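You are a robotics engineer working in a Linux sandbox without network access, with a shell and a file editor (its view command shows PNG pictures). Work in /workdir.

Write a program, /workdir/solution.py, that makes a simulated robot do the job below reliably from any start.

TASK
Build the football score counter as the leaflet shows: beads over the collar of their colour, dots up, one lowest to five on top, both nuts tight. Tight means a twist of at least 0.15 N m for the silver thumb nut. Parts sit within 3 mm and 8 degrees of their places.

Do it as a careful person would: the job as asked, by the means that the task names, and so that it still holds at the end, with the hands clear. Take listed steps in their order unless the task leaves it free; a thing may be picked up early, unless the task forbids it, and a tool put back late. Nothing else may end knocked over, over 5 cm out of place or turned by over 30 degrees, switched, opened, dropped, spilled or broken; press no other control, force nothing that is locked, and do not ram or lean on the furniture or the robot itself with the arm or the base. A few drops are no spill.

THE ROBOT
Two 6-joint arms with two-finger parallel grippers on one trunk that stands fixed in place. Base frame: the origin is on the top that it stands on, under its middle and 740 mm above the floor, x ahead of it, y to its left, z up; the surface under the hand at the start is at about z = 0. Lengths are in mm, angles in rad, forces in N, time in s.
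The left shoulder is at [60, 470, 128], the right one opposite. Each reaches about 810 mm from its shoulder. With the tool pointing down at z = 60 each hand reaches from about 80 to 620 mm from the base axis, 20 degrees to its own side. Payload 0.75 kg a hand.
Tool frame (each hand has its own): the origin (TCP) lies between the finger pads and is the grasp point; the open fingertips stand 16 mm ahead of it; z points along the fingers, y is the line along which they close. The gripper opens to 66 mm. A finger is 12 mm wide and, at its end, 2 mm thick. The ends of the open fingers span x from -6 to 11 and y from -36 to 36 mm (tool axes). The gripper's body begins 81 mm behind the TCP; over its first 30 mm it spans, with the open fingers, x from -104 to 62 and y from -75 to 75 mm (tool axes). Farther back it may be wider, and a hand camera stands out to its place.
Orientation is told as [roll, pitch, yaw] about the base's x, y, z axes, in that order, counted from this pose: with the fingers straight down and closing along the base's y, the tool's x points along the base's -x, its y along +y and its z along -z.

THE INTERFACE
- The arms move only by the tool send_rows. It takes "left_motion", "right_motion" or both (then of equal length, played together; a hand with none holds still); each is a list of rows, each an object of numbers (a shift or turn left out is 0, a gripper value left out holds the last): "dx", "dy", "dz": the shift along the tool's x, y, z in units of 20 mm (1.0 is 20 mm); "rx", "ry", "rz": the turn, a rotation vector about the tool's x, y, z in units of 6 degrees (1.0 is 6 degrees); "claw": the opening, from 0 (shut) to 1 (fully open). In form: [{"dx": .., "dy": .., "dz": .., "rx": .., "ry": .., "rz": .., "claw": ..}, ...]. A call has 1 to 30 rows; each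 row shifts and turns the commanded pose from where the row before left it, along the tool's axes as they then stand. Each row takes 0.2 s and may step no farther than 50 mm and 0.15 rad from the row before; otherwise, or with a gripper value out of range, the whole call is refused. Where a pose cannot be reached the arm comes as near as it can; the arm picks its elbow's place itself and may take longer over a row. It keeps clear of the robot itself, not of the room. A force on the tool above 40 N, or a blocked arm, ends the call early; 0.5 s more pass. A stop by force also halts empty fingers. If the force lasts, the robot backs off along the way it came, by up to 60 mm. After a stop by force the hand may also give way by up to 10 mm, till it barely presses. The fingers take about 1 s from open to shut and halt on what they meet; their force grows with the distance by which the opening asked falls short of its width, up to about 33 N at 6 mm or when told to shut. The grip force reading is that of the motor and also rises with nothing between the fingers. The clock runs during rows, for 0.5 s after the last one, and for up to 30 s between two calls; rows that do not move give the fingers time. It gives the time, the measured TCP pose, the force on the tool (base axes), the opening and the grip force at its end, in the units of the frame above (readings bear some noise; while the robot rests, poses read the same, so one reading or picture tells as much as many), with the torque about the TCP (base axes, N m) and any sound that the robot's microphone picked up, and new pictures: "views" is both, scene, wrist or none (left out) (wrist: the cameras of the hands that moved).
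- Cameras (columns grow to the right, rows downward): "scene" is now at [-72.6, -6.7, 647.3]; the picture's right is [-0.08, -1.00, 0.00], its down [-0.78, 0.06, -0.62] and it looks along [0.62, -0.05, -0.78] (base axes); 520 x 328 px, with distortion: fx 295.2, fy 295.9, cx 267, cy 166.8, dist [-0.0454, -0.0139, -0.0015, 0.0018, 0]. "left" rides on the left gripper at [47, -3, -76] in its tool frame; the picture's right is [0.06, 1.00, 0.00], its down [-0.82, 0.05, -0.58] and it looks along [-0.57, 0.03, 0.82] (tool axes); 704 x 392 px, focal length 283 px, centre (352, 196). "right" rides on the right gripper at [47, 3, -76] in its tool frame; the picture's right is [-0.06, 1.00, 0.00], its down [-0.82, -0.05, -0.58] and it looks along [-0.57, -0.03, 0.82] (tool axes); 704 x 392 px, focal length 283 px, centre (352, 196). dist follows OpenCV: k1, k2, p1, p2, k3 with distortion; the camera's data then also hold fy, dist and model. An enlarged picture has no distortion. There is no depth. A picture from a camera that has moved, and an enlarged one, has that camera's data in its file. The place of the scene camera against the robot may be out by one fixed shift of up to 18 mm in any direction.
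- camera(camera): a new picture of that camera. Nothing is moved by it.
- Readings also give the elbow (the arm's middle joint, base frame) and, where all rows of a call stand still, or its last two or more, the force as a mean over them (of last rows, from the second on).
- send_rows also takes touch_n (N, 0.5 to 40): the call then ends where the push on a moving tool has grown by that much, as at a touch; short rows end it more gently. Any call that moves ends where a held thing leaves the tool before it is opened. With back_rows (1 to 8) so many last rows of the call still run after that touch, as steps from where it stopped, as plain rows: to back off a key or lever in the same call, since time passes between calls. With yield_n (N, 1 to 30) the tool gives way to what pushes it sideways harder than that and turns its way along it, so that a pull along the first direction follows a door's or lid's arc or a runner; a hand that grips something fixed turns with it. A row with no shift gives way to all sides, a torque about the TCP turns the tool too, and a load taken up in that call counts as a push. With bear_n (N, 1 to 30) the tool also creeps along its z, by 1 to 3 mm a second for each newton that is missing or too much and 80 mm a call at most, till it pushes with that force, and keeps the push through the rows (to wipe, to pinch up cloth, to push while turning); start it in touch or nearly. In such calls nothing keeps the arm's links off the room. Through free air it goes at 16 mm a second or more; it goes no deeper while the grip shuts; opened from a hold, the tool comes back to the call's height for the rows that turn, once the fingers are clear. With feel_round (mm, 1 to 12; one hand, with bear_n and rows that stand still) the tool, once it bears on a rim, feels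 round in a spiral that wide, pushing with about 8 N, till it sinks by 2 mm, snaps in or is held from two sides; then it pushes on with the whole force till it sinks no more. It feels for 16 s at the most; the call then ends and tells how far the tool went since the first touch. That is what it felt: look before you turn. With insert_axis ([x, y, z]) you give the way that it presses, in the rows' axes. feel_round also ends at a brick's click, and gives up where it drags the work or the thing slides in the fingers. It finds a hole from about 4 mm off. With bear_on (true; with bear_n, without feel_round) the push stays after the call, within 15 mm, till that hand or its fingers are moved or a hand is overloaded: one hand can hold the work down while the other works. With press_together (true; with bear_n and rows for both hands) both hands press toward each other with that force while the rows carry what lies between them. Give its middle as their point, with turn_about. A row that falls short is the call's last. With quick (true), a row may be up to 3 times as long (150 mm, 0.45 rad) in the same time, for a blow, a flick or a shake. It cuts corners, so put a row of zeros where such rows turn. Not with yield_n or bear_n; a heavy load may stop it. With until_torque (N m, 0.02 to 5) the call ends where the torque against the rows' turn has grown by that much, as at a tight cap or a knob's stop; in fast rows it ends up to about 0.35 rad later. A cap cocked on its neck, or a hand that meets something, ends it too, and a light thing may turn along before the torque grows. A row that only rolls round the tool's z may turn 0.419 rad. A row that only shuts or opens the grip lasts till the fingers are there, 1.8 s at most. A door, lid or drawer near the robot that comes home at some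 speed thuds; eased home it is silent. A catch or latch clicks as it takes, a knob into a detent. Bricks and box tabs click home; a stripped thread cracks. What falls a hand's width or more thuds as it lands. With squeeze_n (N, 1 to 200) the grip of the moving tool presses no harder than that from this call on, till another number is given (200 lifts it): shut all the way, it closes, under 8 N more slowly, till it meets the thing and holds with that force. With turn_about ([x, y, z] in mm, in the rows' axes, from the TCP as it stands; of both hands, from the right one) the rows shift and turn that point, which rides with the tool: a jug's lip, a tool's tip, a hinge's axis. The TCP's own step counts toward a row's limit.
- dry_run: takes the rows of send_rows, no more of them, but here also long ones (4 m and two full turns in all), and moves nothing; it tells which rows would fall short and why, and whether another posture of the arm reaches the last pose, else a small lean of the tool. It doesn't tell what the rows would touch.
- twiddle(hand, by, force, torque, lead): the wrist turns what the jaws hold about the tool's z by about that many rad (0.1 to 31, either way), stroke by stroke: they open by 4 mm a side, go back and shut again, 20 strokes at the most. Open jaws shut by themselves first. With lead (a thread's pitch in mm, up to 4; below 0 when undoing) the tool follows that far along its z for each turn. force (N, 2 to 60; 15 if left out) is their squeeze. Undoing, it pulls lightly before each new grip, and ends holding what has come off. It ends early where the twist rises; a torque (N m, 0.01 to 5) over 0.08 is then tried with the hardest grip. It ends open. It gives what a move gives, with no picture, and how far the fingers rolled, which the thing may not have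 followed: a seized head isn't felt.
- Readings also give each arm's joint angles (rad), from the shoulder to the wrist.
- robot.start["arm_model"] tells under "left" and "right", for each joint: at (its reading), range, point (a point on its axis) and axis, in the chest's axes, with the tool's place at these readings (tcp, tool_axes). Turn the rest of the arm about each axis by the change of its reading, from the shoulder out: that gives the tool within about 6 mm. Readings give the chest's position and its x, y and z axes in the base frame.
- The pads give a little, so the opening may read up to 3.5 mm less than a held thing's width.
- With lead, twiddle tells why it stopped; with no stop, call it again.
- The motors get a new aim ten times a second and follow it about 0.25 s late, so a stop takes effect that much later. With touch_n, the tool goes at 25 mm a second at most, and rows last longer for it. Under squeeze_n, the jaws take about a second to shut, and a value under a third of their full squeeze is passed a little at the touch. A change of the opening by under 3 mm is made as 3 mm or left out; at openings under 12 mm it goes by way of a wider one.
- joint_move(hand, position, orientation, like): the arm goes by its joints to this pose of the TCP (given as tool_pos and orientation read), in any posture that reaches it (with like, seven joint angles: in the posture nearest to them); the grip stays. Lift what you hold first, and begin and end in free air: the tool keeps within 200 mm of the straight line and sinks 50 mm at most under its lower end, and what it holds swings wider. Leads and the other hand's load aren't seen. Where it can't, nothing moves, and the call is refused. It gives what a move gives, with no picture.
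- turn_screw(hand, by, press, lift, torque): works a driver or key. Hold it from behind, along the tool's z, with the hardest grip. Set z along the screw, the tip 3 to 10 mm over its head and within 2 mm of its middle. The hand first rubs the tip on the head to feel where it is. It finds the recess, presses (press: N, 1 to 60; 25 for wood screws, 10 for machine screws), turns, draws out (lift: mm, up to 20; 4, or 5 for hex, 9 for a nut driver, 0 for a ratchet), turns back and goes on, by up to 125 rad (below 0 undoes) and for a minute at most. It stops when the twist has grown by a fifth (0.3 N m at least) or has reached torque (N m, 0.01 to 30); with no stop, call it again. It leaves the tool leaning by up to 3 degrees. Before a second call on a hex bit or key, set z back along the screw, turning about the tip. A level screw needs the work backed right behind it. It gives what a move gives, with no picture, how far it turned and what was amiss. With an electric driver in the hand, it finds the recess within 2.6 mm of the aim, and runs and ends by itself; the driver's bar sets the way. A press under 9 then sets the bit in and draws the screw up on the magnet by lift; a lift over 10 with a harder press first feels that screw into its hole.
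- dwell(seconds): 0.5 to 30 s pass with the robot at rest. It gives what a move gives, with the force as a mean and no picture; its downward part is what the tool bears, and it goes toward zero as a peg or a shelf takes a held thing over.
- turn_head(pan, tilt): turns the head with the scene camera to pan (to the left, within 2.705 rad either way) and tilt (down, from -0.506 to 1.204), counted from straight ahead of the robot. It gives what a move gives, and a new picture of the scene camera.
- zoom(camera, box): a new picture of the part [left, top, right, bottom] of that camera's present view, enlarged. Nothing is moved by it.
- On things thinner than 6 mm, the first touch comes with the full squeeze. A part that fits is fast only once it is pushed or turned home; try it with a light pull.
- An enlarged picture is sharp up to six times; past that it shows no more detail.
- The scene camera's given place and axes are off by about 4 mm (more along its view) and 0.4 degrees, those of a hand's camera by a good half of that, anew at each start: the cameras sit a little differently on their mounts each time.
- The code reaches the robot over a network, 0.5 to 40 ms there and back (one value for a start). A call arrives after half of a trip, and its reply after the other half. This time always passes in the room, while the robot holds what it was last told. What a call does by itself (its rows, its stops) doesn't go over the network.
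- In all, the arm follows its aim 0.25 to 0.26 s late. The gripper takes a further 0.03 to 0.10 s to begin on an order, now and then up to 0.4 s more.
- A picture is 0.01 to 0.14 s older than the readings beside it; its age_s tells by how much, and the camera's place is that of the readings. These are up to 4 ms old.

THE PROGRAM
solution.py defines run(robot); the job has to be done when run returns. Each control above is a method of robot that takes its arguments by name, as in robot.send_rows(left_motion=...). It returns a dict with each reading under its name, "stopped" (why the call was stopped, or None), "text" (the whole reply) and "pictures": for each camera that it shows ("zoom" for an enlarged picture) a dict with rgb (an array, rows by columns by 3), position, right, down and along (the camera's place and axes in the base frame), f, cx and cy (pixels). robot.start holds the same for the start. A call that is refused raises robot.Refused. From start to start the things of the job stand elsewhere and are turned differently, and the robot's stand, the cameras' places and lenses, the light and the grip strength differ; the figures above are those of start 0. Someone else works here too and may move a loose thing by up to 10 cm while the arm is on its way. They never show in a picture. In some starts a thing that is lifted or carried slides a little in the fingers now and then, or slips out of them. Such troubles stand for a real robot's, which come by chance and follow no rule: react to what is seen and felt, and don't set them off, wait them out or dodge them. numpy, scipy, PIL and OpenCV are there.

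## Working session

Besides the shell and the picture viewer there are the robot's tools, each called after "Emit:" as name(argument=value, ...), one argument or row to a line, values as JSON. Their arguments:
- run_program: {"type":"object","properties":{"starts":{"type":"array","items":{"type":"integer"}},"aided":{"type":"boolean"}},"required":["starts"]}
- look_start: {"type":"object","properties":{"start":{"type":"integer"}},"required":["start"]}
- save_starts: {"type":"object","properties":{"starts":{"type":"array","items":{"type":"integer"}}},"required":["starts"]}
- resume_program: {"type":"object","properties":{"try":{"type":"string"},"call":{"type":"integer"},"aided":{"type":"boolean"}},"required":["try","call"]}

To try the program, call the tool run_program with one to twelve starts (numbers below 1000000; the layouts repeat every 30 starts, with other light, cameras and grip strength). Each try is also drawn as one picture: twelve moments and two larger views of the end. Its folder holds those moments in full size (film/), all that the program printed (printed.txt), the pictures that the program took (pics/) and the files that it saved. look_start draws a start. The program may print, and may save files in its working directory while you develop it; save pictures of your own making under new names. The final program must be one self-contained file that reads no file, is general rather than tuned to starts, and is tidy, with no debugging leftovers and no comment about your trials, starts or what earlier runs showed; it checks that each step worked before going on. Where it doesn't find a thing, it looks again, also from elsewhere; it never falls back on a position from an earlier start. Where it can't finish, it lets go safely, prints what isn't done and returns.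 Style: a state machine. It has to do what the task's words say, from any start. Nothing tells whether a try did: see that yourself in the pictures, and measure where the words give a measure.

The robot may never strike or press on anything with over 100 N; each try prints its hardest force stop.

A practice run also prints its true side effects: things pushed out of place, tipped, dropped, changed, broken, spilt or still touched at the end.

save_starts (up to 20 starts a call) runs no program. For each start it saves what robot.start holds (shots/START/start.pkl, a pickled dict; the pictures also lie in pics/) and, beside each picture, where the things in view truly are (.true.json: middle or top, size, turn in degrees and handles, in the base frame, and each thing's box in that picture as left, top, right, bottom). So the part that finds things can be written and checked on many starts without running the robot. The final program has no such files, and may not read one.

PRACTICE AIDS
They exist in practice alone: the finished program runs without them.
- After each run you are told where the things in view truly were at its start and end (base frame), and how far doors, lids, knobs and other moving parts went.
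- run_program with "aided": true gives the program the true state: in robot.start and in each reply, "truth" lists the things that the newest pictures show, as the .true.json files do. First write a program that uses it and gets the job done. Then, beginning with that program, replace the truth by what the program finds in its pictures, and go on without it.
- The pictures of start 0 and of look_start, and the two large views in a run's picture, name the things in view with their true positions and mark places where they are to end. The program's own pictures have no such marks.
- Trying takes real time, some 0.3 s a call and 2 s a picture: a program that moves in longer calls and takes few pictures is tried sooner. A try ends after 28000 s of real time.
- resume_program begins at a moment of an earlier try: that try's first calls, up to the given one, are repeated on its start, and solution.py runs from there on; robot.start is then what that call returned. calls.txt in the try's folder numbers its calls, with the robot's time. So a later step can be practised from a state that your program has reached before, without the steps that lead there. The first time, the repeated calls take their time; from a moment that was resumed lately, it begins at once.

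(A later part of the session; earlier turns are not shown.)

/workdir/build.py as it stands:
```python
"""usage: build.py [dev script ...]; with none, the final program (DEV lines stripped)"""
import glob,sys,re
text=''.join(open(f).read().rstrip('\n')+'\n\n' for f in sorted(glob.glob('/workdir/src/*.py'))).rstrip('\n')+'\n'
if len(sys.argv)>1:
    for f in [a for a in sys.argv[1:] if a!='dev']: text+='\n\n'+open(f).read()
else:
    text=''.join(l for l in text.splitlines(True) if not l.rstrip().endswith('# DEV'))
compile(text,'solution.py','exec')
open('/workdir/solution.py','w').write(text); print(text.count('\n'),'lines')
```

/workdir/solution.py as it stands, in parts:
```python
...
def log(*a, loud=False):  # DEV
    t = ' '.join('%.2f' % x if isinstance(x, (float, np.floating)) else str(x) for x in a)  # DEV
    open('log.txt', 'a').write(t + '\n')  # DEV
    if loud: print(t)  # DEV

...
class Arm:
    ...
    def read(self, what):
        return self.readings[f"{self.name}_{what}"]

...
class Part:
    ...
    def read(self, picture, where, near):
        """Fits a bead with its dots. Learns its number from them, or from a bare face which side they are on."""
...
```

Emit:
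run_program(
  starts=[425,429,422,126,122,127,131,139,143,120,124,128],
)

```text
start 425: the program ran to its end; ended at 560 s after 375 calls; force stops 0; side effects: none; picture: runs/044_start425/film.png
truly, at the start (base frame, mm): score counter foot middle [320.0, -90.0, 94.0], turned 162.0 degrees; red number one bead middle [279.0, 44.0, 17.0], turned -63.0 degrees; red number two bead middle [244.0, 222.0, 17.0], turned 28.0 degrees; red number three bead middle [328.0, 148.0, 17.0], turned -135.0 degrees; red number four bead middle [335.0, 200.0, 17.0], turned -90.0 degrees; red number five bead middle [252.0, 126.0, 17.0], turned 101.0 degrees; blue number one bead middle [437.0, -213.0, 13.0], turned -71.0 degrees; blue number two bead middle [433.0, -270.0, 14.0], turned 1.0 degrees; blue number three bead middle [260.0, -258.0, 17.0], turned 150.0 degrees; blue number four bead middle [332.0, -241.0, 17.0], turned 87.0 degrees; blue number five bead middle [327.0, -312.0, 17.0], turned 13.0 degrees; counter end bar middle [444.0, 205.0, 16.0], turned -132.0 degrees; silver thumb nut middle [387.0, 111.0, 18.0], turned -122.0 degrees; silver thumb nut middle [271.0, -345.0, 18.0], turned -167.0 degrees; red bead board middle [330.0, 130.0, 8.0], turned -90.0 degrees; blue bead board middle [330.0, -290.0, 4.0], turned -90.0 degrees
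truly, at the end (base frame, mm): score counter foot middle [321.0, -93.0, 94.0], turned 160.0 degrees; red number one bead middle [279.0, 44.0, 17.0], turned -63.0 degrees; red number two bead middle [244.0, 222.0, 17.0], turned 28.0 degrees; red number three bead middle [328.0, 148.0, 17.0], turned -135.0 degrees; red number four bead middle [335.0, 200.0, 17.0], turned -90.0 degrees; red number five bead middle [252.0, 126.0, 17.0], turned 101.0 degrees; blue number one bead middle [437.0, -213.0, 13.0], turned -71.0 degrees; blue number two bead middle [433.0, -270.0, 14.0], turned 1.0 degrees; blue number three bead middle [260.0, -258.0, 17.0], turned 150.0 degrees; blue number four bead middle [332.0, -241.0, 17.0], turned 87.0 degrees; blue number five bead middle [327.0, -312.0, 17.0], turned 13.0 degrees; counter end bar middle [321.0, -94.0, 172.0], turned 160.0 degrees; silver thumb nut middle [291.0, -82.0, 188.0], turned 43.0 degrees; silver thumb nut middle [351.0, -104.0, 188.0], turned 118.0 degrees; table football ball middle [412.0, -490.0, 22.0], turned 75.0 degrees; red-striped towel middle [396.0, 371.0, 20.0], its own corners [[491.0, 448.0, 2.0], [424.0, 363.0, 1.0], [333.0, 293.0, 1.0], [349.0, 480.0, 1.0]], 24% lying open
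The counter is built and both nuts are tight.

start 429: the program ran to its end; ended at 667 s after 475 calls; force stops 0; side effects: none; picture: runs/044_start429/film.png
truly, at the start (base frame, mm): score counter foot middle [346.0, -32.0, 94.0], turned 95.0 degrees; red number one bead middle [315.0, 84.0, 17.0], turned -50.0 degrees; red number two bead middle [232.0, 289.0, 14.0], turned 23.0 degrees; red number three bead middle [411.0, 257.0, 17.0], turned 65.0 degrees; red number four bead middle [377.0, 76.0, 17.0], turned 29.0 degrees; red number five bead middle [289.0, 183.0, 17.0], turned 141.0 degrees; blue number one bead middle [403.0, -236.0, 17.0], turned -85.0 degrees; blue number two bead middle [227.0, -203.0, 14.0], turned 135.0 degrees; blue number three bead middle [271.0, -132.0, 17.0], turned -164.0 degrees; blue number four bead middle [254.0, -334.0, 17.0], turned -10.0 degrees; blue number five bead middle [399.0, -178.0, 17.0], turned 149.0 degrees; counter end bar middle [462.0, 79.0, 7.0], turned 97.0 degrees; silver thumb nut middle [405.0, 192.0, 18.0], turned 102.0 degrees; silver thumb nut middle [419.0, -289.0, 18.0], turned -173.0 degrees; blue bead board middle [330.0, -240.0, 4.0], turned -90.0 degrees; red bead board middle [330.0, 180.0, 8.0], turned -90.0 degrees
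truly, at the end (base frame, mm): score counter foot middle [309.0, -19.0, 94.0], turned 116.0 degrees; red number one bead middle [315.0, 84.0, 17.0], turned -50.0 degrees; red number two bead middle [232.0, 289.0, 14.0], turned 23.0 degrees; red number three bead middle [411.0, 257.0, 17.0], turned 65.0 degrees; red number four bead middle [377.0, 76.0, 17.0], turned 29.0 degrees; red number five bead middle [289.0, 183.0, 17.0], turned 141.0 degrees; blue number one bead middle [403.0, -236.0, 17.0], turned -85.0 degrees; blue number two bead middle [227.0, -203.0, 14.0], turned 135.0 degrees; blue number three bead middle [271.0, -132.0, 17.0], turned -164.0 degrees; blue number four bead middle [254.0, -334.0, 17.0], turned -10.0 degrees; blue number five bead middle [399.0, -178.0, 17.0], turned 150.0 degrees; counter end bar middle [310.0, -18.0, 172.0], turned 116.0 degrees; silver thumb nut middle [295.0, 10.0, 188.0], turned -135.0 degrees; silver thumb nut middle [323.0, -47.0, 188.0], turned -91.0 degrees; table football ball middle [367.0, -449.0, 22.0], turned 60.0 degrees; small ball dish middle [367.0, -449.0, 10.0], turned -120.0 degrees
The counter is built and both nuts are tight.

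start 422: the program ran to its end; ended at 677 s after 458 calls; force stops 0; side effects: none; picture: runs/044_start422/film.png
truly, at the start (base frame, mm): score counter foot middle [302.0, 8.0, 94.0], turned -21.0 degrees; red number one bead middle [286.0, 156.0, 17.0], turned 135.0 degrees; red number two bead middle [255.0, 312.0, 17.0], turned -80.0 degrees; red number three bead middle [335.0, 230.0, 17.0], turned -90.0 degrees; red number four bead middle [335.0, 300.0, 17.0], turned -90.0 degrees; red number five bead middle [270.0, 230.0, 17.0], turned -90.0 degrees; blue number one bead middle [434.0, -180.0, 14.0], turned 102.0 degrees; blue number two bead middle [431.0, -117.0, 15.0], turned 44.0 degrees; blue number three bead middle [306.0, -91.0, 17.0], turned -141.0 degrees; blue number four bead middle [354.0, -171.0, 17.0], turned 135.0 degrees; blue number five bead middle [277.0, -201.0, 17.0], turned 164.0 degrees; counter end bar middle [440.0, 314.0, 14.0], turned -158.0 degrees; silver thumb nut middle [448.0, 131.0, 10.0], turned -60.0 degrees; silver thumb nut middle [294.0, -284.0, 18.0], turned 82.0 degrees; blue bead board middle [330.0, -190.0, 4.0], turned -90.0 degrees; red bead board middle [330.0, 230.0, 8.0], turned -90.0 degrees
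truly, at the end (base frame, mm): score counter foot middle [283.0, 37.0, 94.0], turned -2.0 degrees; red number one bead middle [286.0, 156.0, 17.0], turned 135.0 degrees; red number two bead middle [255.0, 312.0, 17.0], turned -80.0 degrees; red number three bead middle [335.0, 230.0, 17.0], turned -90.0 degrees; red number four bead middle [335.0, 300.0, 17.0], turned -90.0 degrees; red number five bead middle [270.0, 230.0, 17.0], turned -90.0 degrees; blue number one bead middle [434.0, -180.0, 14.0], turned 102.0 degrees; blue number two bead middle [431.0, -117.0, 15.0], turned 44.0 degrees; blue number three bead middle [306.0, -91.0, 17.0], turned -141.0 degrees; blue number four bead middle [354.0, -171.0, 17.0], turned 135.0 degrees; blue number five bead middle [277.0, -201.0, 17.0], turned 164.0 degrees; counter end bar middle [283.0, 37.0, 172.0], turned 178.0 degrees; silver thumb nut middle [315.0, 36.0, 188.0], turned 3.0 degrees; silver thumb nut middle [251.0, 38.0, 188.0], turned 75.0 degrees; red-striped towel middle [396.0, 471.0, 20.0], its own corners [[491.0, 548.0, 2.0], [424.0, 463.0, 1.0], [333.0, 393.0, 1.0], [349.0, 580.0, 1.0]], 24% lying open; table football ball middle [384.0, -358.0, 22.0], turned 125.0 degrees
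The counter is built and both nuts are tight.

start 126: the program ran to its end; ended at 705 s after 471 calls; force stops 0; side effects: none; picture: runs/044_start126/film.png
truly, at the start (base frame, mm): score counter foot middle [253.0, 42.0, 94.0], turned -16.0 degrees; red number one bead middle [141.0, 131.0, 17.0], turned 137.0 degrees; red number two bead middle [141.0, 279.0, 17.0], turned 26.0 degrees; red number three bead middle [297.0, 325.0, 17.0], turned 72.0 degrees; red number four bead middle [235.0, 300.0, 17.0], turned -90.0 degrees; red number five bead middle [165.0, 214.0, 17.0], turned -114.0 degrees; blue number one bead middle [321.0, -224.0, 17.0], turned 2.0 degrees; blue number two bead middle [239.0, -256.0, 17.0], turned 40.0 degrees; blue number three bead middle [312.0, -307.0, 17.0], turned 93.0 degrees; blue number four bead middle [329.0, -94.0, 14.0], turned -65.0 degrees; blue number five bead middle [168.0, -281.0, 17.0], turned -152.0 degrees; counter end bar middle [339.0, 212.0, 14.0], turned -27.0 degrees; silver thumb nut middle [227.0, 248.0, 18.0], turned -55.0 degrees; silver thumb nut middle [292.0, -154.0, 18.0], turned 123.0 degrees; score counter leaflet middle [522.0, -18.0, 133.0], turned -90.0 degrees; red bead board middle [230.0, 230.0, 8.0], turned -90.0 degrees
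truly, at the end (base frame, mm): score counter foot middle [252.0, 40.0, 94.0], turned -21.0 degrees; red number one bead middle [141.0, 131.0, 17.0], turned 137.0 degrees; red number two bead middle [141.0, 279.0, 17.0], turned 26.0 degrees; red number three bead middle [297.0, 325.0, 17.0], turned 72.0 degrees; red number four bead middle [235.0, 300.0, 17.0], turned -90.0 degrees; red number five bead middle [165.0, 214.0, 17.0], turned -114.0 degrees; blue number one bead middle [321.0, -224.0, 17.0], turned 2.0 degrees; blue number two bead middle [239.0, -256.0, 17.0], turned 40.0 degrees; blue number three bead middle [312.0, -307.0, 17.0], turned 93.0 degrees; blue number four bead middle [329.0, -94.0, 14.0], turned -65.0 degrees; blue number five bead middle [168.0, -281.0, 17.0], turned -152.0 degrees; counter end bar middle [252.0, 40.0, 172.0], turned -21.0 degrees; silver thumb nut middle [222.0, 52.0, 188.0], turned 44.0 degrees; silver thumb nut middle [282.0, 29.0, 188.0], turned 89.0 degrees; red-striped towel middle [296.0, 471.0, 20.0], its own corners [[391.0, 548.0, 2.0], [324.0, 463.0, 1.0], [233.0, 393.0, 1.0], [249.0, 580.0, 1.0]], 24% lying open; table football ball middle [232.0, -384.0, 22.0], turned 76.0 degrees
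The counter is built and both nuts are tight.

start 122: the program ran to its end; ended at 712 s after 478 calls; force stops 0; side effects: none; picture: runs/044_start122/film.png
truly, at the start (base frame, mm): score counter foot middle [302.0, 8.0, 94.0], turned -21.0 degrees; red number one bead middle [286.0, 156.0, 17.0], turned 135.0 degrees; red number two bead middle [255.0, 312.0, 17.0], turned -80.0 degrees; red number three bead middle [335.0, 230.0, 17.0], turned -90.0 degrees; red number four bead middle [335.0, 300.0, 17.0], turned -90.0 degrees; red number five bead middle [270.0, 230.0, 17.0], turned -90.0 degrees; blue number one bead middle [434.0, -180.0, 14.0], turned 102.0 degrees; blue number two bead middle [431.0, -117.0, 15.0], turned 44.0 degrees; blue number three bead middle [306.0, -91.0, 17.0], turned -141.0 degrees; blue number four bead middle [354.0, -171.0, 17.0], turned 135.0 degrees; blue number five bead middle [277.0, -201.0, 17.0], turned 164.0 degrees; counter end bar middle [440.0, 314.0, 14.0], turned -158.0 degrees; silver thumb nut middle [448.0, 131.0, 10.0], turned -60.0 degrees; silver thumb nut middle [294.0, -284.0, 18.0], turned 82.0 degrees; blue bead board middle [330.0, -190.0, 4.0], turned -90.0 degrees; red bead board middle [330.0, 230.0, 8.0], turned -90.0 degrees
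truly, at the end (base frame, mm): score counter foot middle [279.0, 38.0, 94.0], turned -3.0 degrees; red number one bead middle [286.0, 156.0, 17.0], turned 135.0 degrees; red number two bead middle [255.0, 312.0, 17.0], turned -80.0 degrees; red number three bead middle [335.0, 230.0, 17.0], turned -90.0 degrees; red number four bead middle [335.0, 300.0, 17.0], turned -90.0 degrees; red number five bead middle [270.0, 230.0, 17.0], turned -90.0 degrees; blue number one bead middle [434.0, -180.0, 14.0], turned 102.0 degrees; blue number two bead middle [431.0, -117.0, 15.0], turned 44.0 degrees; blue number three bead middle [306.0, -91.0, 17.0], turned -141.0 degrees; blue number four bead middle [354.0, -171.0, 17.0], turned 135.0 degrees; blue number five bead middle [277.0, -201.0, 17.0], turned 164.0 degrees; counter end bar middle [280.0, 38.0, 172.0], turned 177.0 degrees; silver thumb nut middle [311.0, 36.0, 188.0], turned -38.0 degrees; silver thumb nut middle [248.0, 39.0, 188.0], turned 78.0 degrees; red-striped towel middle [396.0, 471.0, 20.0], its own corners [[491.0, 548.0, 2.0], [424.0, 463.0, 1.0], [333.0, 393.0, 1.0], [349.0, 580.0, 1.0]], 24% lying open; table football ball middle [384.0, -358.0, 22.0], turned 125.0 degrees
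The counter is built and both nuts are tight.

start 127: the program ran to its end; ended at 572 s after 386 calls; force stops 0; side effects: none; picture: runs/044_start127/film.png
truly, at the start (base frame, mm): score counter foot middle [265.0, -33.0, 94.0], turned 130.0 degrees; red number one bead middle [263.0, 139.0, 17.0], turned 167.0 degrees; red number two bead middle [264.0, 270.0, 17.0], turned 129.0 degrees; red number three bead middle [339.0, 101.0, 17.0], turned -42.0 degrees; red number four bead middle [341.0, 279.0, 17.0], turned 28.0 degrees; red number five bead middle [278.0, 212.0, 17.0], turned -33.0 degrees; blue number one bead middle [286.0, -273.0, 17.0], turned 0.0 degrees; blue number two bead middle [407.0, -329.0, 17.0], turned 69.0 degrees; blue number three bead middle [395.0, -139.0, 17.0], turned 169.0 degrees; blue number four bead middle [382.0, -245.0, 17.0], turned -154.0 degrees; blue number five bead middle [313.0, -200.0, 17.0], turned 22.0 degrees; counter end bar middle [437.0, 259.0, 14.0], turned 174.0 degrees; silver thumb nut middle [435.0, 169.0, 12.0], turned -18.0 degrees; silver thumb nut middle [293.0, -323.0, 18.0], turned 68.0 degrees; red bead board middle [330.0, 180.0, 8.0], turned -90.0 degrees; blue bead board middle [329.0, -246.0, 4.0], turned -85.0 degrees
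truly, at the end (base frame, mm): score counter foot middle [255.0, -33.0, 94.0], turned 119.0 degrees; red number one bead middle [263.0, 139.0, 17.0], turned 167.0 degrees; red number two bead middle [264.0, 270.0, 17.0], turned 129.0 degrees; red number three bead middle [339.0, 101.0, 17.0], turned -42.0 degrees; red number four bead middle [341.0, 279.0, 17.0], turned 28.0 degrees; red number five bead middle [278.0, 212.0, 17.0], turned -33.0 degrees; blue number one bead middle [286.0, -273.0, 17.0], turned 0.0 degrees; blue number two bead middle [407.0, -329.0, 17.0], turned 69.0 degrees; blue number three bead middle [395.0, -139.0, 17.0], turned 169.0 degrees; blue number four bead middle [382.0, -245.0, 17.0], turned -154.0 degrees; blue number five bead middle [313.0, -200.0, 17.0], turned 22.0 degrees; counter end bar middle [255.0, -33.0, 172.0], turned 118.0 degrees; silver thumb nut middle [240.0, -5.0, 188.0], turned -179.0 degrees; silver thumb nut middle [271.0, -61.0, 188.0], turned -56.0 degrees; red-striped towel middle [396.0, 421.0, 20.0], its own corners [[491.0, 498.0, 2.0], [424.0, 413.0, 1.0], [333.0, 343.0, 1.0], [349.0, 530.0, 1.0]], 24% lying open; table football ball middle [406.0, -422.0, 22.0], turned 107.0 degrees
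The counter is built and both nuts are tight.

start 131: the program ran to its end; ended at 508 s after 352 calls; force stops 0; side effects: none; picture: runs/044_start131/film.png
truly, at the start (base frame, mm): score counter foot middle [260.0, 20.0, 94.0], turned -90.0 degrees; red number one bead middle [225.0, 137.0, 17.0], turned -124.0 degrees; red number two bead middle [290.0, 335.0, 17.0], turned 53.0 degrees; red number three bead middle [425.0, 209.0, 9.0], turned 6.0 degrees; red number four bead middle [290.0, 170.0, 17.0], turned -166.0 degrees; red number five bead middle [191.0, 237.0, 17.0], turned 93.0 degrees; blue number one bead middle [346.0, -293.0, 17.0], turned 49.0 degrees; blue number two bead middle [321.0, -72.0, 14.0], turned -44.0 degrees; blue number three bead middle [386.0, -223.0, 14.0], turned -148.0 degrees; blue number four bead middle [212.0, -81.0, 17.0], turned 170.0 degrees; blue number five bead middle [233.0, -174.0, 17.0], turned -65.0 degrees; counter end bar middle [345.0, 230.0, 23.0], turned -90.0 degrees; silver thumb nut middle [385.0, 120.0, 10.0], turned -81.0 degrees; silver thumb nut middle [280.0, -282.0, 18.0], turned 169.0 degrees; red bead board middle [280.0, 230.0, 8.0], turned -90.0 degrees; blue bead board middle [280.0, -190.0, 4.0], turned -90.0 degrees
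truly, at the end (base frame, mm): score counter foot middle [275.0, 6.0, 94.0], turned -109.0 degrees; red number one bead middle [225.0, 137.0, 17.0], turned -124.0 degrees; red number two bead middle [290.0, 335.0, 17.0], turned 53.0 degrees; red number three bead middle [425.0, 209.0, 9.0], turned 6.0 degrees; red number four bead middle [290.0, 170.0, 17.0], turned -166.0 degrees; red number five bead middle [191.0, 237.0, 17.0], turned 93.0 degrees; blue number one bead middle [346.0, -293.0, 17.0], turned 49.0 degrees; blue number two bead middle [321.0, -72.0, 14.0], turned -44.0 degrees; blue number three bead middle [386.0, -223.0, 14.0], turned -148.0 degrees; blue number four bead middle [212.0, -81.0, 17.0], turned 170.0 degrees; blue number five bead middle [233.0, -174.0, 17.0], turned -65.0 degrees; counter end bar middle [276.0, 6.0, 172.0], turned -110.0 degrees; silver thumb nut middle [286.0, 36.0, 188.0], turned 46.0 degrees; silver thumb nut middle [265.0, -24.0, 188.0], turned -88.0 degrees; table football ball middle [339.0, -419.0, 22.0], turned 55.0 degrees; red-striped towel middle [346.0, 471.0, 20.0], its own corners [[441.0, 548.0, 2.0], [374.0, 463.0, 1.0], [283.0, 393.0, 1.0], [299.0, 580.0, 1.0]], 24% lying open
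The counter is built and both nuts are tight.

start 139: the program ran to its end; ended at 555 s after 359 calls; force stops 0; side effects: none; picture: runs/044_start139/film.png
truly, at the start (base frame, mm): score counter foot middle [161.0, 62.0, 94.0], turned 127.0 degrees; red number one bead middle [143.0, 288.0, 17.0], turned -134.0 degrees; red number two bead middle [299.0, 388.0, 17.0], turned 139.0 degrees; red number three bead middle [399.0, 279.0, 9.0], turned 71.0 degrees; red number four bead middle [328.0, 160.0, 14.0], turned -15.0 degrees; red number five bead middle [197.0, 289.0, 17.0], turned -171.0 degrees; blue number one bead middle [295.0, -131.0, 17.0], turned 110.0 degrees; blue number two bead middle [224.0, -53.0, 17.0], turned 93.0 degrees; blue number three bead middle [236.0, -162.0, 17.0], turned 44.0 degrees; blue number four bead middle [163.0, -50.0, 17.0], turned 109.0 degrees; blue number five bead middle [326.0, -235.0, 14.0], turned 128.0 degrees; counter end bar middle [295.0, 280.0, 23.0], turned -90.0 degrees; silver thumb nut middle [232.0, 175.0, 18.0], turned -71.0 degrees; silver thumb nut middle [243.0, -249.0, 18.0], turned 132.0 degrees; score counter leaflet middle [489.0, -16.0, 133.0], turned -90.0 degrees; blue bead board middle [223.0, -141.0, 4.0], turned -90.0 degrees
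truly, at the end (base frame, mm): score counter foot middle [244.0, 64.0, 94.0], turned 172.0 degrees; red number one bead middle [143.0, 288.0, 17.0], turned -134.0 degrees; red number two bead middle [299.0, 388.0, 17.0], turned 139.0 degrees; red number three bead middle [399.0, 279.0, 9.0], turned 71.0 degrees; red number four bead middle [328.0, 160.0, 14.0], turned -15.0 degrees; red number five bead middle [197.0, 289.0, 17.0], turned -171.0 degrees; blue number one bead middle [295.0, -131.0, 17.0], turned 110.0 degrees; blue number two bead middle [224.0, -53.0, 17.0], turned 93.0 degrees; blue number three bead middle [236.0, -162.0, 17.0], turned 44.0 degrees; blue number four bead middle [163.0, -50.0, 17.0], turned 109.0 degrees; blue number five bead middle [326.0, -235.0, 14.0], turned 128.0 degrees; counter end bar middle [243.0, 64.0, 172.0], turned -8.0 degrees; silver thumb nut middle [275.0, 59.0, 188.0], turned -4.0 degrees; silver thumb nut middle [212.0, 68.0, 188.0], turned 130.0 degrees; red-striped towel middle [296.0, 521.0, 20.0], its own corners [[391.0, 598.0, 2.0], [324.0, 513.0, 1.0], [233.0, 443.0, 1.0], [249.0, 630.0, 1.0]], 24% lying open; table football ball middle [345.0, -345.0, 22.0], turned 74.0 degrees
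The counter is built and both nuts are tight.

start 143: the program ran to its end; ended at 699 s after 468 calls; force stops 0; side effects: none; picture: runs/044_start143/film.png
truly, at the start (base frame, mm): score counter foot middle [189.0, 46.0, 94.0], turned 7.0 degrees; red number one bead middle [180.0, 161.0, 17.0], turned -45.0 degrees; red number two bead middle [160.0, 331.0, 17.0], turned 58.0 degrees; red number three bead middle [221.0, 271.0, 17.0], turned 166.0 degrees; red number four bead middle [368.0, 291.0, 9.0], turned -35.0 degrees; red number five bead middle [129.0, 246.0, 15.0], turned 22.0 degrees; blue number one bead middle [218.0, -88.0, 17.0], turned 98.0 degrees; blue number two bead middle [287.0, -106.0, 17.0], turned -54.0 degrees; blue number three bead middle [212.0, -293.0, 17.0], turned -173.0 degrees; blue number four bead middle [126.0, -97.0, 14.0], turned -81.0 degrees; blue number five bead middle [237.0, -226.0, 17.0], turned -136.0 degrees; counter end bar middle [295.0, 230.0, 23.0], turned -90.0 degrees; silver thumb nut middle [301.0, 112.0, 10.0], turned -84.0 degrees; silver thumb nut middle [100.0, -322.0, 10.0], turned 163.0 degrees; score counter leaflet middle [487.0, 28.0, 133.0], turned -87.0 degrees; blue bead board middle [230.0, -190.0, 4.0], turned -90.0 degrees
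truly, at the end (base frame, mm): score counter foot middle [245.0, 53.0, 94.0], turned 3.0 degrees; red number one bead middle [180.0, 161.0, 17.0], turned -45.0 degrees; red number two bead middle [160.0, 331.0, 17.0], turned 58.0 degrees; red number three bead middle [221.0, 271.0, 17.0], turned 166.0 degrees; red number four bead middle [368.0, 291.0, 9.0], turned -35.0 degrees; red number five bead middle [129.0, 247.0, 15.0], turned 22.0 degrees; blue number one bead middle [218.0, -88.0, 17.0], turned 98.0 degrees; blue number two bead middle [287.0, -106.0, 17.0], turned -54.0 degrees; blue number three bead middle [212.0, -293.0, 17.0], turned -173.0 degrees; blue number four bead middle [126.0, -97.0, 14.0], turned -81.0 degrees; blue number five bead middle [237.0, -226.0, 17.0], turned -136.0 degrees; counter end bar middle [245.0, 53.0, 172.0], turned 3.0 degrees; silver thumb nut middle [277.0, 55.0, 188.0], turned -127.0 degrees; silver thumb nut middle [213.0, 51.0, 188.0], turned -19.0 degrees; red-striped towel middle [296.0, 471.0, 20.0], its own corners [[391.0, 548.0, 2.0], [324.0, 463.0, 1.0], [233.0, 393.0, 1.0], [249.0, 580.0, 1.0]], 24% lying open; table football ball middle [275.0, -374.0, 22.0], turned 125.0 degrees
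The counter is built and both nuts are tight.

start 120: the program ran to its end; ended at 609 s after 410 calls; force stops 0; side effects: none; picture: runs/044_start120/film.png
truly, at the start (base frame, mm): score counter foot middle [305.0, 29.0, 94.0], turned -93.0 degrees; red number one bead middle [259.0, 191.0, 17.0], turned -169.0 degrees; red number two bead middle [236.0, 254.0, 17.0], turned -174.0 degrees; red number three bead middle [431.0, 325.0, 15.0], turned 11.0 degrees; red number four bead middle [478.0, 122.0, 9.0], turned -42.0 degrees; red number five bead middle [320.0, 247.0, 17.0], turned -31.0 degrees; blue number one bead middle [228.0, -228.0, 15.0], turned 44.0 degrees; blue number two bead middle [390.0, -247.0, 17.0], turned 97.0 degrees; blue number three bead middle [383.0, -177.0, 17.0], turned 83.0 degrees; blue number four bead middle [423.0, -116.0, 17.0], turned 60.0 degrees; blue number five bead middle [314.0, -284.0, 17.0], turned -127.0 degrees; counter end bar middle [395.0, 230.0, 23.0], turned -90.0 degrees; silver thumb nut middle [405.0, 111.0, 12.0], turned 44.0 degrees; silver thumb nut middle [226.0, -287.0, 12.0], turned -26.0 degrees; blue bead board middle [330.0, -190.0, 4.0], turned -90.0 degrees; red bead board middle [330.0, 230.0, 8.0], turned -90.0 degrees
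truly, at the end (base frame, mm): score counter foot middle [309.0, 5.0, 94.0], turned -108.0 degrees; red number one bead middle [259.0, 191.0, 17.0], turned -169.0 degrees; red number two bead middle [236.0, 254.0, 17.0], turned -174.0 degrees; red number three bead middle [431.0, 326.0, 15.0], turned 10.0 degrees; red number four bead middle [478.0, 122.0, 9.0], turned -42.0 degrees; red number five bead middle [320.0, 247.0, 17.0], turned -31.0 degrees; blue number one bead middle [228.0, -228.0, 15.0], turned 43.0 degrees; blue number two bead middle [390.0, -247.0, 17.0], turned 97.0 degrees; blue number three bead middle [383.0, -177.0, 17.0], turned 83.0 degrees; blue number four bead middle [423.0, -116.0, 17.0], turned 60.0 degrees; blue number five bead middle [314.0, -284.0, 17.0], turned -127.0 degrees; counter end bar middle [309.0, 6.0, 172.0], turned -108.0 degrees; silver thumb nut middle [318.0, 36.0, 188.0], turned 77.0 degrees; silver thumb nut middle [299.0, -25.0, 188.0], turned 81.0 degrees; table football ball middle [364.0, -431.0, 22.0], turned 125.0 degrees; small ball dish middle [364.0, -431.0, 10.0], turned -55.0 degrees
The counter is built and both nuts are tight.

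start 124: the program ran to its end; ended at 506 s after 346 calls; force stops 0; side effects: none; picture: runs/044_start124/film.png
truly, at the start (base frame, mm): score counter foot middle [255.0, -45.0, 94.0], turned -99.0 degrees; red number one bead middle [235.0, 116.0, 17.0], turned -147.0 degrees; red number two bead middle [232.0, 289.0, 17.0], turned -144.0 degrees; red number three bead middle [351.0, 64.0, 15.0], turned 112.0 degrees; red number four bead middle [424.0, 254.0, 9.0], turned 58.0 degrees; red number five bead middle [202.0, 211.0, 17.0], turned 41.0 degrees; blue number one bead middle [237.0, -210.0, 17.0], turned 151.0 degrees; blue number two bead middle [310.0, -177.0, 17.0], turned -21.0 degrees; blue number three bead middle [249.0, -358.0, 14.0], turned -13.0 degrees; blue number four bead middle [377.0, -343.0, 17.0], turned 81.0 degrees; blue number five bead middle [378.0, -223.0, 17.0], turned 175.0 degrees; counter end bar middle [379.0, 166.0, 18.0], turned -167.0 degrees; silver thumb nut middle [409.0, 91.0, 10.0], turned 58.0 degrees; silver thumb nut middle [342.0, -283.0, 18.0], turned -164.0 degrees; blue bead board middle [293.0, -239.0, 4.0], turned -88.0 degrees; red bead board middle [280.0, 180.0, 8.0], turned -90.0 degrees
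truly, at the end (base frame, mm): score counter foot middle [260.0, -50.0, 94.0], turned -105.0 degrees; red number one bead middle [235.0, 116.0, 17.0], turned -147.0 degrees; red number two bead middle [232.0, 289.0, 17.0], turned -144.0 degrees; red number three bead middle [351.0, 64.0, 15.0], turned 112.0 degrees; red number four bead middle [424.0, 254.0, 9.0], turned 58.0 degrees; red number five bead middle [202.0, 211.0, 17.0], turned 41.0 degrees; blue number one bead middle [237.0, -210.0, 17.0], turned 151.0 degrees; blue number two bead middle [310.0, -177.0, 17.0], turned -21.0 degrees; blue number three bead middle [249.0, -359.0, 14.0], turned -13.0 degrees; blue number four bead middle [377.0, -343.0, 17.0], turned 81.0 degrees; blue number five bead middle [378.0, -223.0, 17.0], turned 175.0 degrees; counter end bar middle [259.0, -50.0, 172.0], turned -105.0 degrees; silver thumb nut middle [268.0, -19.0, 188.0], turned 157.0 degrees; silver thumb nut middle [251.0, -80.0, 188.0], turned -25.0 degrees; red-striped towel middle [346.0, 421.0, 20.0], its own corners [[441.0, 498.0, 2.0], [374.0, 413.0, 1.0], [283.0, 343.0, 1.0], [299.0, 530.0, 1.0]], 24% lying open; table football ball middle [405.0, -459.0, 22.0], turned 91.0 degrees
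The counter is built and both nuts are tight.

start 128: the program ran to its end; ended at 598 s after 407 calls; force stops 0; side effects: none; picture: runs/044_start128/film.png
truly, at the start (base frame, mm): score counter foot middle [264.0, 27.0, 94.0], turned 120.0 degrees; red number one bead middle [238.0, 183.0, 17.0], turned -3.0 degrees; red number two bead middle [294.0, 347.0, 15.0], turned 43.0 degrees; red number three bead middle [337.0, 258.0, 17.0], turned -55.0 degrees; red number four bead middle [456.0, 130.0, 9.0], turned -41.0 degrees; red number five bead middle [270.0, 230.0, 17.0], turned -90.0 degrees; blue number one bead middle [409.0, -108.0, 17.0], turned 166.0 degrees; blue number two bead middle [330.0, -116.0, 17.0], turned 23.0 degrees; blue number three bead middle [250.0, -135.0, 17.0], turned -178.0 degrees; blue number four bead middle [299.0, -180.0, 17.0], turned 83.0 degrees; blue number five bead middle [400.0, -287.0, 17.0], turned -147.0 degrees; counter end bar middle [432.0, 256.0, 19.0], turned 138.0 degrees; silver thumb nut middle [385.0, 104.0, 12.0], turned -78.0 degrees; silver thumb nut middle [325.0, -297.0, 18.0], turned -123.0 degrees; red bead board middle [330.0, 230.0, 8.0], turned -90.0 degrees; blue bead board middle [330.0, -190.0, 4.0], turned -90.0 degrees
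truly, at the end (base frame, mm): score counter foot middle [270.0, 13.0, 94.0], turned 109.0 degrees; red number one bead middle [238.0, 183.0, 17.0], turned -3.0 degrees; red number two bead middle [294.0, 347.0, 15.0], turned 43.0 degrees; red number three bead middle [337.0, 258.0, 17.0], turned -55.0 degrees; red number four bead middle [456.0, 130.0, 9.0], turned -41.0 degrees; red number five bead middle [270.0, 230.0, 17.0], turned -90.0 degrees; blue number one bead middle [409.0, -108.0, 17.0], turned 166.0 degrees; blue number two bead middle [330.0, -116.0, 17.0], turned 23.0 degrees; blue number three bead middle [250.0, -135.0, 17.0], turned -178.0 degrees; blue number four bead middle [299.0, -180.0, 17.0], turned 83.0 degrees; blue number five bead middle [400.0, -287.0, 17.0], turned -147.0 degrees; counter end bar middle [271.0, 13.0, 172.0], turned 108.0 degrees; silver thumb nut middle [260.0, 43.0, 188.0], turned -96.0 degrees; silver thumb nut middle [280.0, -17.0, 188.0], turned 25.0 degrees; table football ball middle [341.0, -408.0, 22.0], turned 107.0 degrees; small ball dish middle [341.0, -408.0, 10.0], turned -73.0 degrees
The counter is built and both nuts are tight.
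```

```bash
cd /workdir; for r in runs/044_*; do echo "== $(basename $r)"; grep -h "TROUBLE\|FORCED\|  lay\|  touch\|  set \|  turned\|REACH_NUT" $r/log.txt | sed 's/  */ /g; s/\(\.[0-9]\)[0-9]*/\1/g' | cut -c1-110; done
```

```text
== 044_start120
 lay a thumb nut [329.7 165. 25.3] tilt 0.4 tool 48.0 25.0
 touch [ 0.1 0.2 -1.7] [12.4, -21.2, 7.5]
 set [-0.1 0.4 -1.7] [12.5, -21.7, 9.9]
 turned [-1.6 1.2 -1.5] [4.3, -8.1, -1.7]
 lay a thumb nut [ 288.9 -150.9 29.9] tilt 3.8 tool 40.0 24.2
 lay a thumb nut [ 331.0 -218.9 28.9] tilt 0.5 tool 0.0 20.6
 touch [ 0.1 0. -1.9] [13.0, 23.4, 8.5]
 set [ 0.0 -0.1 -2. ] [12.4, 23.4, 9.5]
 turned [-0.0 -1.7 -2.3] [3.3, 4.7, -4.0]
== 044_start122
 lay a thumb nut [175.7 278.6 20.6] tilt 0.1 tool 0.0 22.1
FORCED 2
TROUBLE 208 RUN_DOWN a thumb nut the nut is not on its rod
 lay a thumb nut [173.8 169.1 18.1] tilt 11.7 tool 48.0 38.2
 touch [-0.1 0.1 -0.9] [2.5, -5.6, -4.2]
 set [-0.2 0.8 -0.9] [8.4, -18.2, 11.4]
 turned [ 0.5 1.2 -1.4 ] [0.5, -0.8, -6.3]
 lay a thumb nut [226.1 -42.8 24.1] tilt 7.8 tool 8.0 54.0
 touch [ 0.2 0.2 -0.9] [6.6, -18.4, 6.2]
 set [ 0.2 0.3 -1.1] [7.9, -17.9, 8.5]
 turned [ 0.4 1.0 -1.6] [4.1, -11.4, 2.4]
== 044_start124
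TROUBLE 74 PICK the end bar the end bar is not where it was seen
 touch [-0.2 -0.2 -1.9] [0.6, 0.3, 3.4]
 set [-0.5 -0.2 -2.9 ] [1.7, 5.3, 17.9]
 turned [ 0.0 -0.3 -4.4] [-0.1, -0.6, 6.4]
 lay a thumb nut [ 304.2 -253.3 39.6] tilt 0.6 tool 24.0 20.8
 touch [-0.6 -0.0 -2.9] [6.6, 12.8, -1.4]
 set [-0.7 -0.3 -2.6 ] [7.9, 18.4, 9.6]
 turned [ 0.2 0.4 -3.1] [4.8, 11.0, 0.5]
== 044_start126
FORCED 2
TROUBLE 132 RUN_DOWN a thumb nut the nut is not on its rod
 lay a thumb nut [237.3 228.2 23.9] tilt 10.2 tool 56.0 37.9
TROUBLE 200 PICK a thumb nut a thumb nut is not where it was seen
 touch [ 0.4 0.2 -0.8] [7.7, -14.8, 6.2]
 set [ 0.4 0.2 -1.0] [7.2, -14.0, 9.0]
 turned [-1.1 2.5 -1.2] [0.7, -2.3, -2.8]
 lay a thumb nut [201.0 -43.7 21.8] tilt 0.3 tool 24.0 36.4
 lay a thumb nut [347.6 -28.7 22.2] tilt 4.4 tool 24.0 41.8
 touch [ 0.3 0.2 -0.4] [9.9, -15.6, 7.2]
 set [ 0.2 0.2 -0.6 ] [10.2, -18.0, 9.3]
 turned [ 2.0 2.2 -1.4] [7.5, -11.7, 3.4]
== 044_start127
 lay a thumb nut [334.9 169.9 27.5] tilt 1.9 tool 40.0 27.6
 touch [ 0.6 0.5 -2.5] [8.1, -19.0, 4.7]
 set [ 0.5 0.9 -2.4] [8.1, -19.8, 8.3]
 turned [-1.9 2.2 -1.9] [-5.8, 16.2, -17.6]
TROUBLE 337 PICK a thumb nut the right hand was stopped: stopped in row 6 (right hand): the held thing left th
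 lay a thumb nut [ 183.3 -217.9 19.7 ] tilt 0.2 tool 48.0 22.3
 touch [-0.1 0.3 -3.4] [2.4, 4.5, 10.1]
 set [ 0.0 0.3 -4.4 ] [4.4, 8.0, 15.3]
 turned [ 0.1 0.1 -6.9] [-1.4, -1.7, 1.0]
== 044_start128
 touch [-0.2 -0.3 -2.5] [9.2, 21.2, 7.0]
 set [-0.3 -0.3 -2.6] [8.2, 20.5, 8.5]
 turned [ 0.6 -1.6 -3.3] [8.9, 18.7, 6.0]
 lay a thumb nut [319.0 169.5 31.7] tilt 6.5 tool 32.0 23.3
 lay a thumb nut [178.4 278.2 20.4] tilt 0.1 tool 0.0 20.1
 lay a thumb nut [316.2 173.2 28.9] tilt 0.3 tool 0.0 18.8
 touch [ 0.2 0.0 -1.3] [3.8, -9.1, 16.2]
 set [ 0.2 0.1 -1.5] [4.9, -9.4, 18.6]
 turned [-0.0 -0.2 -2.3] [-4.0, 6.5, 2.9]
== 044_start131
FORCED bias [-0.9 -1.2 0. ]
 touch [ 0.3 0.8 -1.1] [9.0, 21.6, 5.9]
 set [ 0.3 0.4 -1.1] [5.3, 11.9, 0.7]
 turned [ 2.0 -2.4 -1.7] [4.3, 6.4, -2.1]
 lay a thumb nut [261.3 236.6 28.9] tilt 3.4 tool 0.0 21.1
TROUBLE 323 PICK a thumb nut a thumb nut is not where it was seen
 touch [-0.0 0.5 -1.6] [6.9, -13.8, 0.4]
 set [-0.2 0.8 -1.7] [7.6, -14.9, 8.6]
 turned [-0.3 0.6 -2.2] [3.4, -8.9, -1.1]
== 044_start139
FORCED bias [-1.3 0.7 0. ]
 touch [ 1.5 -0.1 -1.3] [9.0, -15.8, 5.8]
 set [ 1.5 -0.0 -1.5] [8.8, -17.1, 8.8]
 turned [ 1.2 1.6 -2.1 ] [1.2, -1.2, -4.1]
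 lay a thumb nut [269.0 -54.5 30.3] tilt 0.0 tool 0.0 41.5
 touch [-0.3 0.6 -1.4] [-0.2, -0.1, 11.3]
 set [-0.3 0.5 -1.7] [2.6, -7.3, 19.3]
 turned [-0.3 0.7 -2.8] [1.4, -4.9, 18.4]
== 044_start143
 lay a thumb nut [230.9 209.6 34.6] tilt 1.7 tool 32.0 21.9
 touch [ 0.0 0.4 -2.4] [8.3, -18.4, 6.0]
 set [ 0.0 0.4 -2.4] [8.9, -16.3, 9.2]
 turned [ 0.5 1.7 -3.1] [6.9, -12.0, 6.0]
 lay a thumb nut [ 189.1 -158.2 29.3] tilt 95.9 tool 48.0 201.5
 lay a thumb nut [340.9 -34.7 22.8] tilt 20.5 tool 40.0 107.8
TROUBLE 439 PICK a thumb nut the left arm finds no free way
TROUBLE 454 PICK a thumb nut the left arm finds no free way
 lay a thumb nut [230.2 215.7 29.5] tilt 0.3 tool 24.0 22.5
 touch [ 0.2 0.6 -2.2] [6.7, -16.5, 4.4]
 set [ 0.3 0.6 -2.3] [6.7, -15.0, 8.3]
 turned [-0.0 1.3 -2.7] [2.0, -0.8, -5.5]
== 044_start422
TROUBLE 137 PICK a thumb nut a thumb nut is not where it was seen
FORCED 2
TROUBLE 198 RUN_DOWN a thumb nut the nut is not on its rod
 lay a thumb nut [176.0 167.6 19.8] tilt 11.9 tool 48.0 37.0
 touch [ 0.4 0.1 -0.8] [12.0, -21.2, 8.8]
 set [ 0.3 0.0 -1.1] [11.3, -21.9, 10.1]
 turned [ 0.1 1.9 -0.7] [10.5, -14.1, 3.8]
 lay a thumb nut [225.3 -42.6 23.6] tilt 7.8 tool 8.0 49.4
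 touch [-0.0 0.3 -0.7 ] [3.8, -9.3, 16.0]
 set [-0.0 0.3 -0.8] [5.1, -9.9, 20.1]
 turned [ 0.3 0.2 -2.2] [5.4, -8.5, 15.7]
== 044_start425
FORCED 1
TROUBLE 136 RUN_DOWN a thumb nut the nut is not on its rod
147 REACH_NUT
 touch [-0.1 -0.1 -1.3] [11.2, 13.8, 6.0]
 set [-0.1 -0.1 -1.5] [11.5, 14.1, 9.7]
 turned [-0.4 -0.5 -2.1] [3.5, 2.7, -2.1]
 lay a thumb nut [ 201.0 -143.2 31.0] tilt 0.3 tool 24.0 20.8
 touch [-0.8 0.2 -1.9 ] [7.6, 14.4, 4.2]
 set [-0.7 0.2 -2.0] [7.8, 14.5, 8.3]
 turned [-0.9 -0.1 -2.3] [0.4, 1.4, -4.6]
== 044_start429
 lay a thumb nut [325.6 247.8 27.6] tilt 0.2 tool 0.0 23.1
TROUBLE 208 PICK a thumb nut a thumb nut is not where it was seen
FORCED 1
TROUBLE 259 RUN_DOWN a thumb nut the nut is not on its rod
267 REACH_NUT
 lay a thumb nut [324.9 250.9 28.6] tilt 0.1 tool 24.0 26.9
 touch [ 0.2 0.2 -0.6 ] [11.8, -23.3, 9.5]
 set [ 0.1 0.2 -0.6] [9.8, -20.9, 11.5]
 turned [ 1.1 1.1 -1.3] [7.2, -14.5, 2.6]
 touch [-0.5 0.2 -2.8] [12.5, 19.8, 7.9]
 set [-0.4 0.2 -2.9] [12.6, 20.0, 8.9]
 turned [-0.7 -1.2 -3.5] [10.4, 16.1, 5.5]
```

```bash
cd /workdir && cat runs/044_*/log.txt | grep "stroke to" | awk '{printf "%.1f\n",$NF}' | sort -n | uniq -c | tr '\n' ';'; echo; grep -n "TROUBLE 337" -B8 -A3 runs/044_start127/log.txt | cut -c1-170; grep -n "turned \[ *0.1.* -6" -B9 -A8 runs/044_start127/log.txt | cut -c1-170; cat runs/044_*/log.txt | grep "  settle" | awk '{print $2,$3}' | sort | uniq -c | tr '\n' ';'; cat runs/044_*/log.txt | grep twists | sed 's/.*\[\(.*\)\] F.*/\1/' | awk '{print $NF}' | sort -n | tr '\n' ' '
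```

```text
     86 0.0;     38 0.1;     19 0.2;     15 0.3;      7 0.4;      1 0.5;      1 0.6;      1 1.0;
122-  seen nut 0 [ 301.86 -327.05   13.27] tilt 1.00 q 0.77
123-323 CHOOSE_GRASP
124-  plan a thumb nut [ 299.18 -324.82   17.53] tilt 0.00 right cost 18.49 hold [ 0.    0.   12.37] [ -0.    0.  -57.3]
125-323 PICK
126-  close a thumb nut by [-2.99  1.39  1.32] tilt 0.32 turned 0.32 q 0.79
127-  close a thumb nut by [ 0.32  0.03 -0.09] tilt 0.17 turned 0.17 q 0.73
128-  miss [-0.32 -0.84 -0.66] [-0.32 -0.84 -0.66]
129-REPLY 336.90 right stopped in row 6 (right hand): the held thing left the tool; the commanded pose is now the measured one None
130:TROUBLE 337 PICK a thumb nut the right hand was stopped: stopped in row 6 (right hand): the held thing left the tool; the commanded pose is now the measured one
131-337 RECOVER
132-342 SURVEY
133-  scene foot [ 0.01 -0.11  0.26] [-0.28 -0.19 -0.07] [0.87 0.72 0.93 0.96]
171-  close a thumb nut by [-0.22 -0.12 -0.28] tilt 0.45 turned 0.47 q 0.60
172-  hold [-0.65 -0.34 11.4 ] axis [  0.02  -0.16 -57.3 ] open 26.30 force 24.20
173-  foot by [-1.15  0.36  0.33] -0.34 [ 0.75  0.    0.93  0.94 42.    0.   42.   48.  ]
174-  fit red cost 18.45 lowest 178.40 [ 1.09  0.36  1.14  0.    1.64 -2.29]
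175-  over [-1.16 -2.24]
176-  settle 2 True [-0.16  0.07 -0.39]
177-427 START_NUT
178-  touch [-0.16  0.37 -3.43] [2.4, 4.5, 10.1]
179-  set [ 0.09  0.33 -4.4 ] [4.4, 8.0, 15.3]
180:  turned [ 0.12  0.11 -6.99] [-1.4, -1.7, 1.0]
181-437 RUN_DOWN
182-  close a thumb nut by [-0.17 -0.02  2.85] tilt 0.30 turned 0.66 q 0.71
183-  settle 1 True [-0.45  0.41 -0.85]
184-  nut z 192.35 miss [-0.26 -0.58  4.91] [-0.58 -0.08 -0.66] open 26.60 J6 -2.60
185-  stroke to 2.59 None [0.14, 0.01, 0.02] lag 0
186-454 RUN_DOWN
187-  close a thumb nut by [ 0.08 -0.07 -0.87] tilt 0.30 turned 0.30 q 0.72
188-  nut z 191.48 miss [-0.39  0.25 -1.41] [-0.5  -0.05 -1.63] open 27.00 J6 -2.60
      4 0 True;     54 1 True;     48 2 True;      7 3 True;      5 4 True;      2 5 True;0.3 0.31 0.31 0.32 0.32 0.32 0.33 0.33 0.33 0.34 0.34 0.34 0.35 0.35 0.36 0.37 0.37 0.38 0.38 0.39 0.4 0.4 0.42 0.42 
```

```bash
cd /workdir && python build.py && python tmp/lint.py | grep -v "unused local"; grep -c "DEV\|log(" solution.py; cp solution.py tmp/solution_045.py; rm -rf tmp/src_045; cp -r src tmp/src_045; python -c "import ast;ast.parse(open('solution.py').read())"
```

```text
2471 lines
unused globals set()
unused attrs/methods {'pick', 'look_around', 'calibrate', 'shift_foot', 'give_up', 'start_nut', 'run_down', 'tighten', 'choose_grasp', 'survey', 'thread', 'find_part', 'reach_nut'}
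long lines 0 120
1
```

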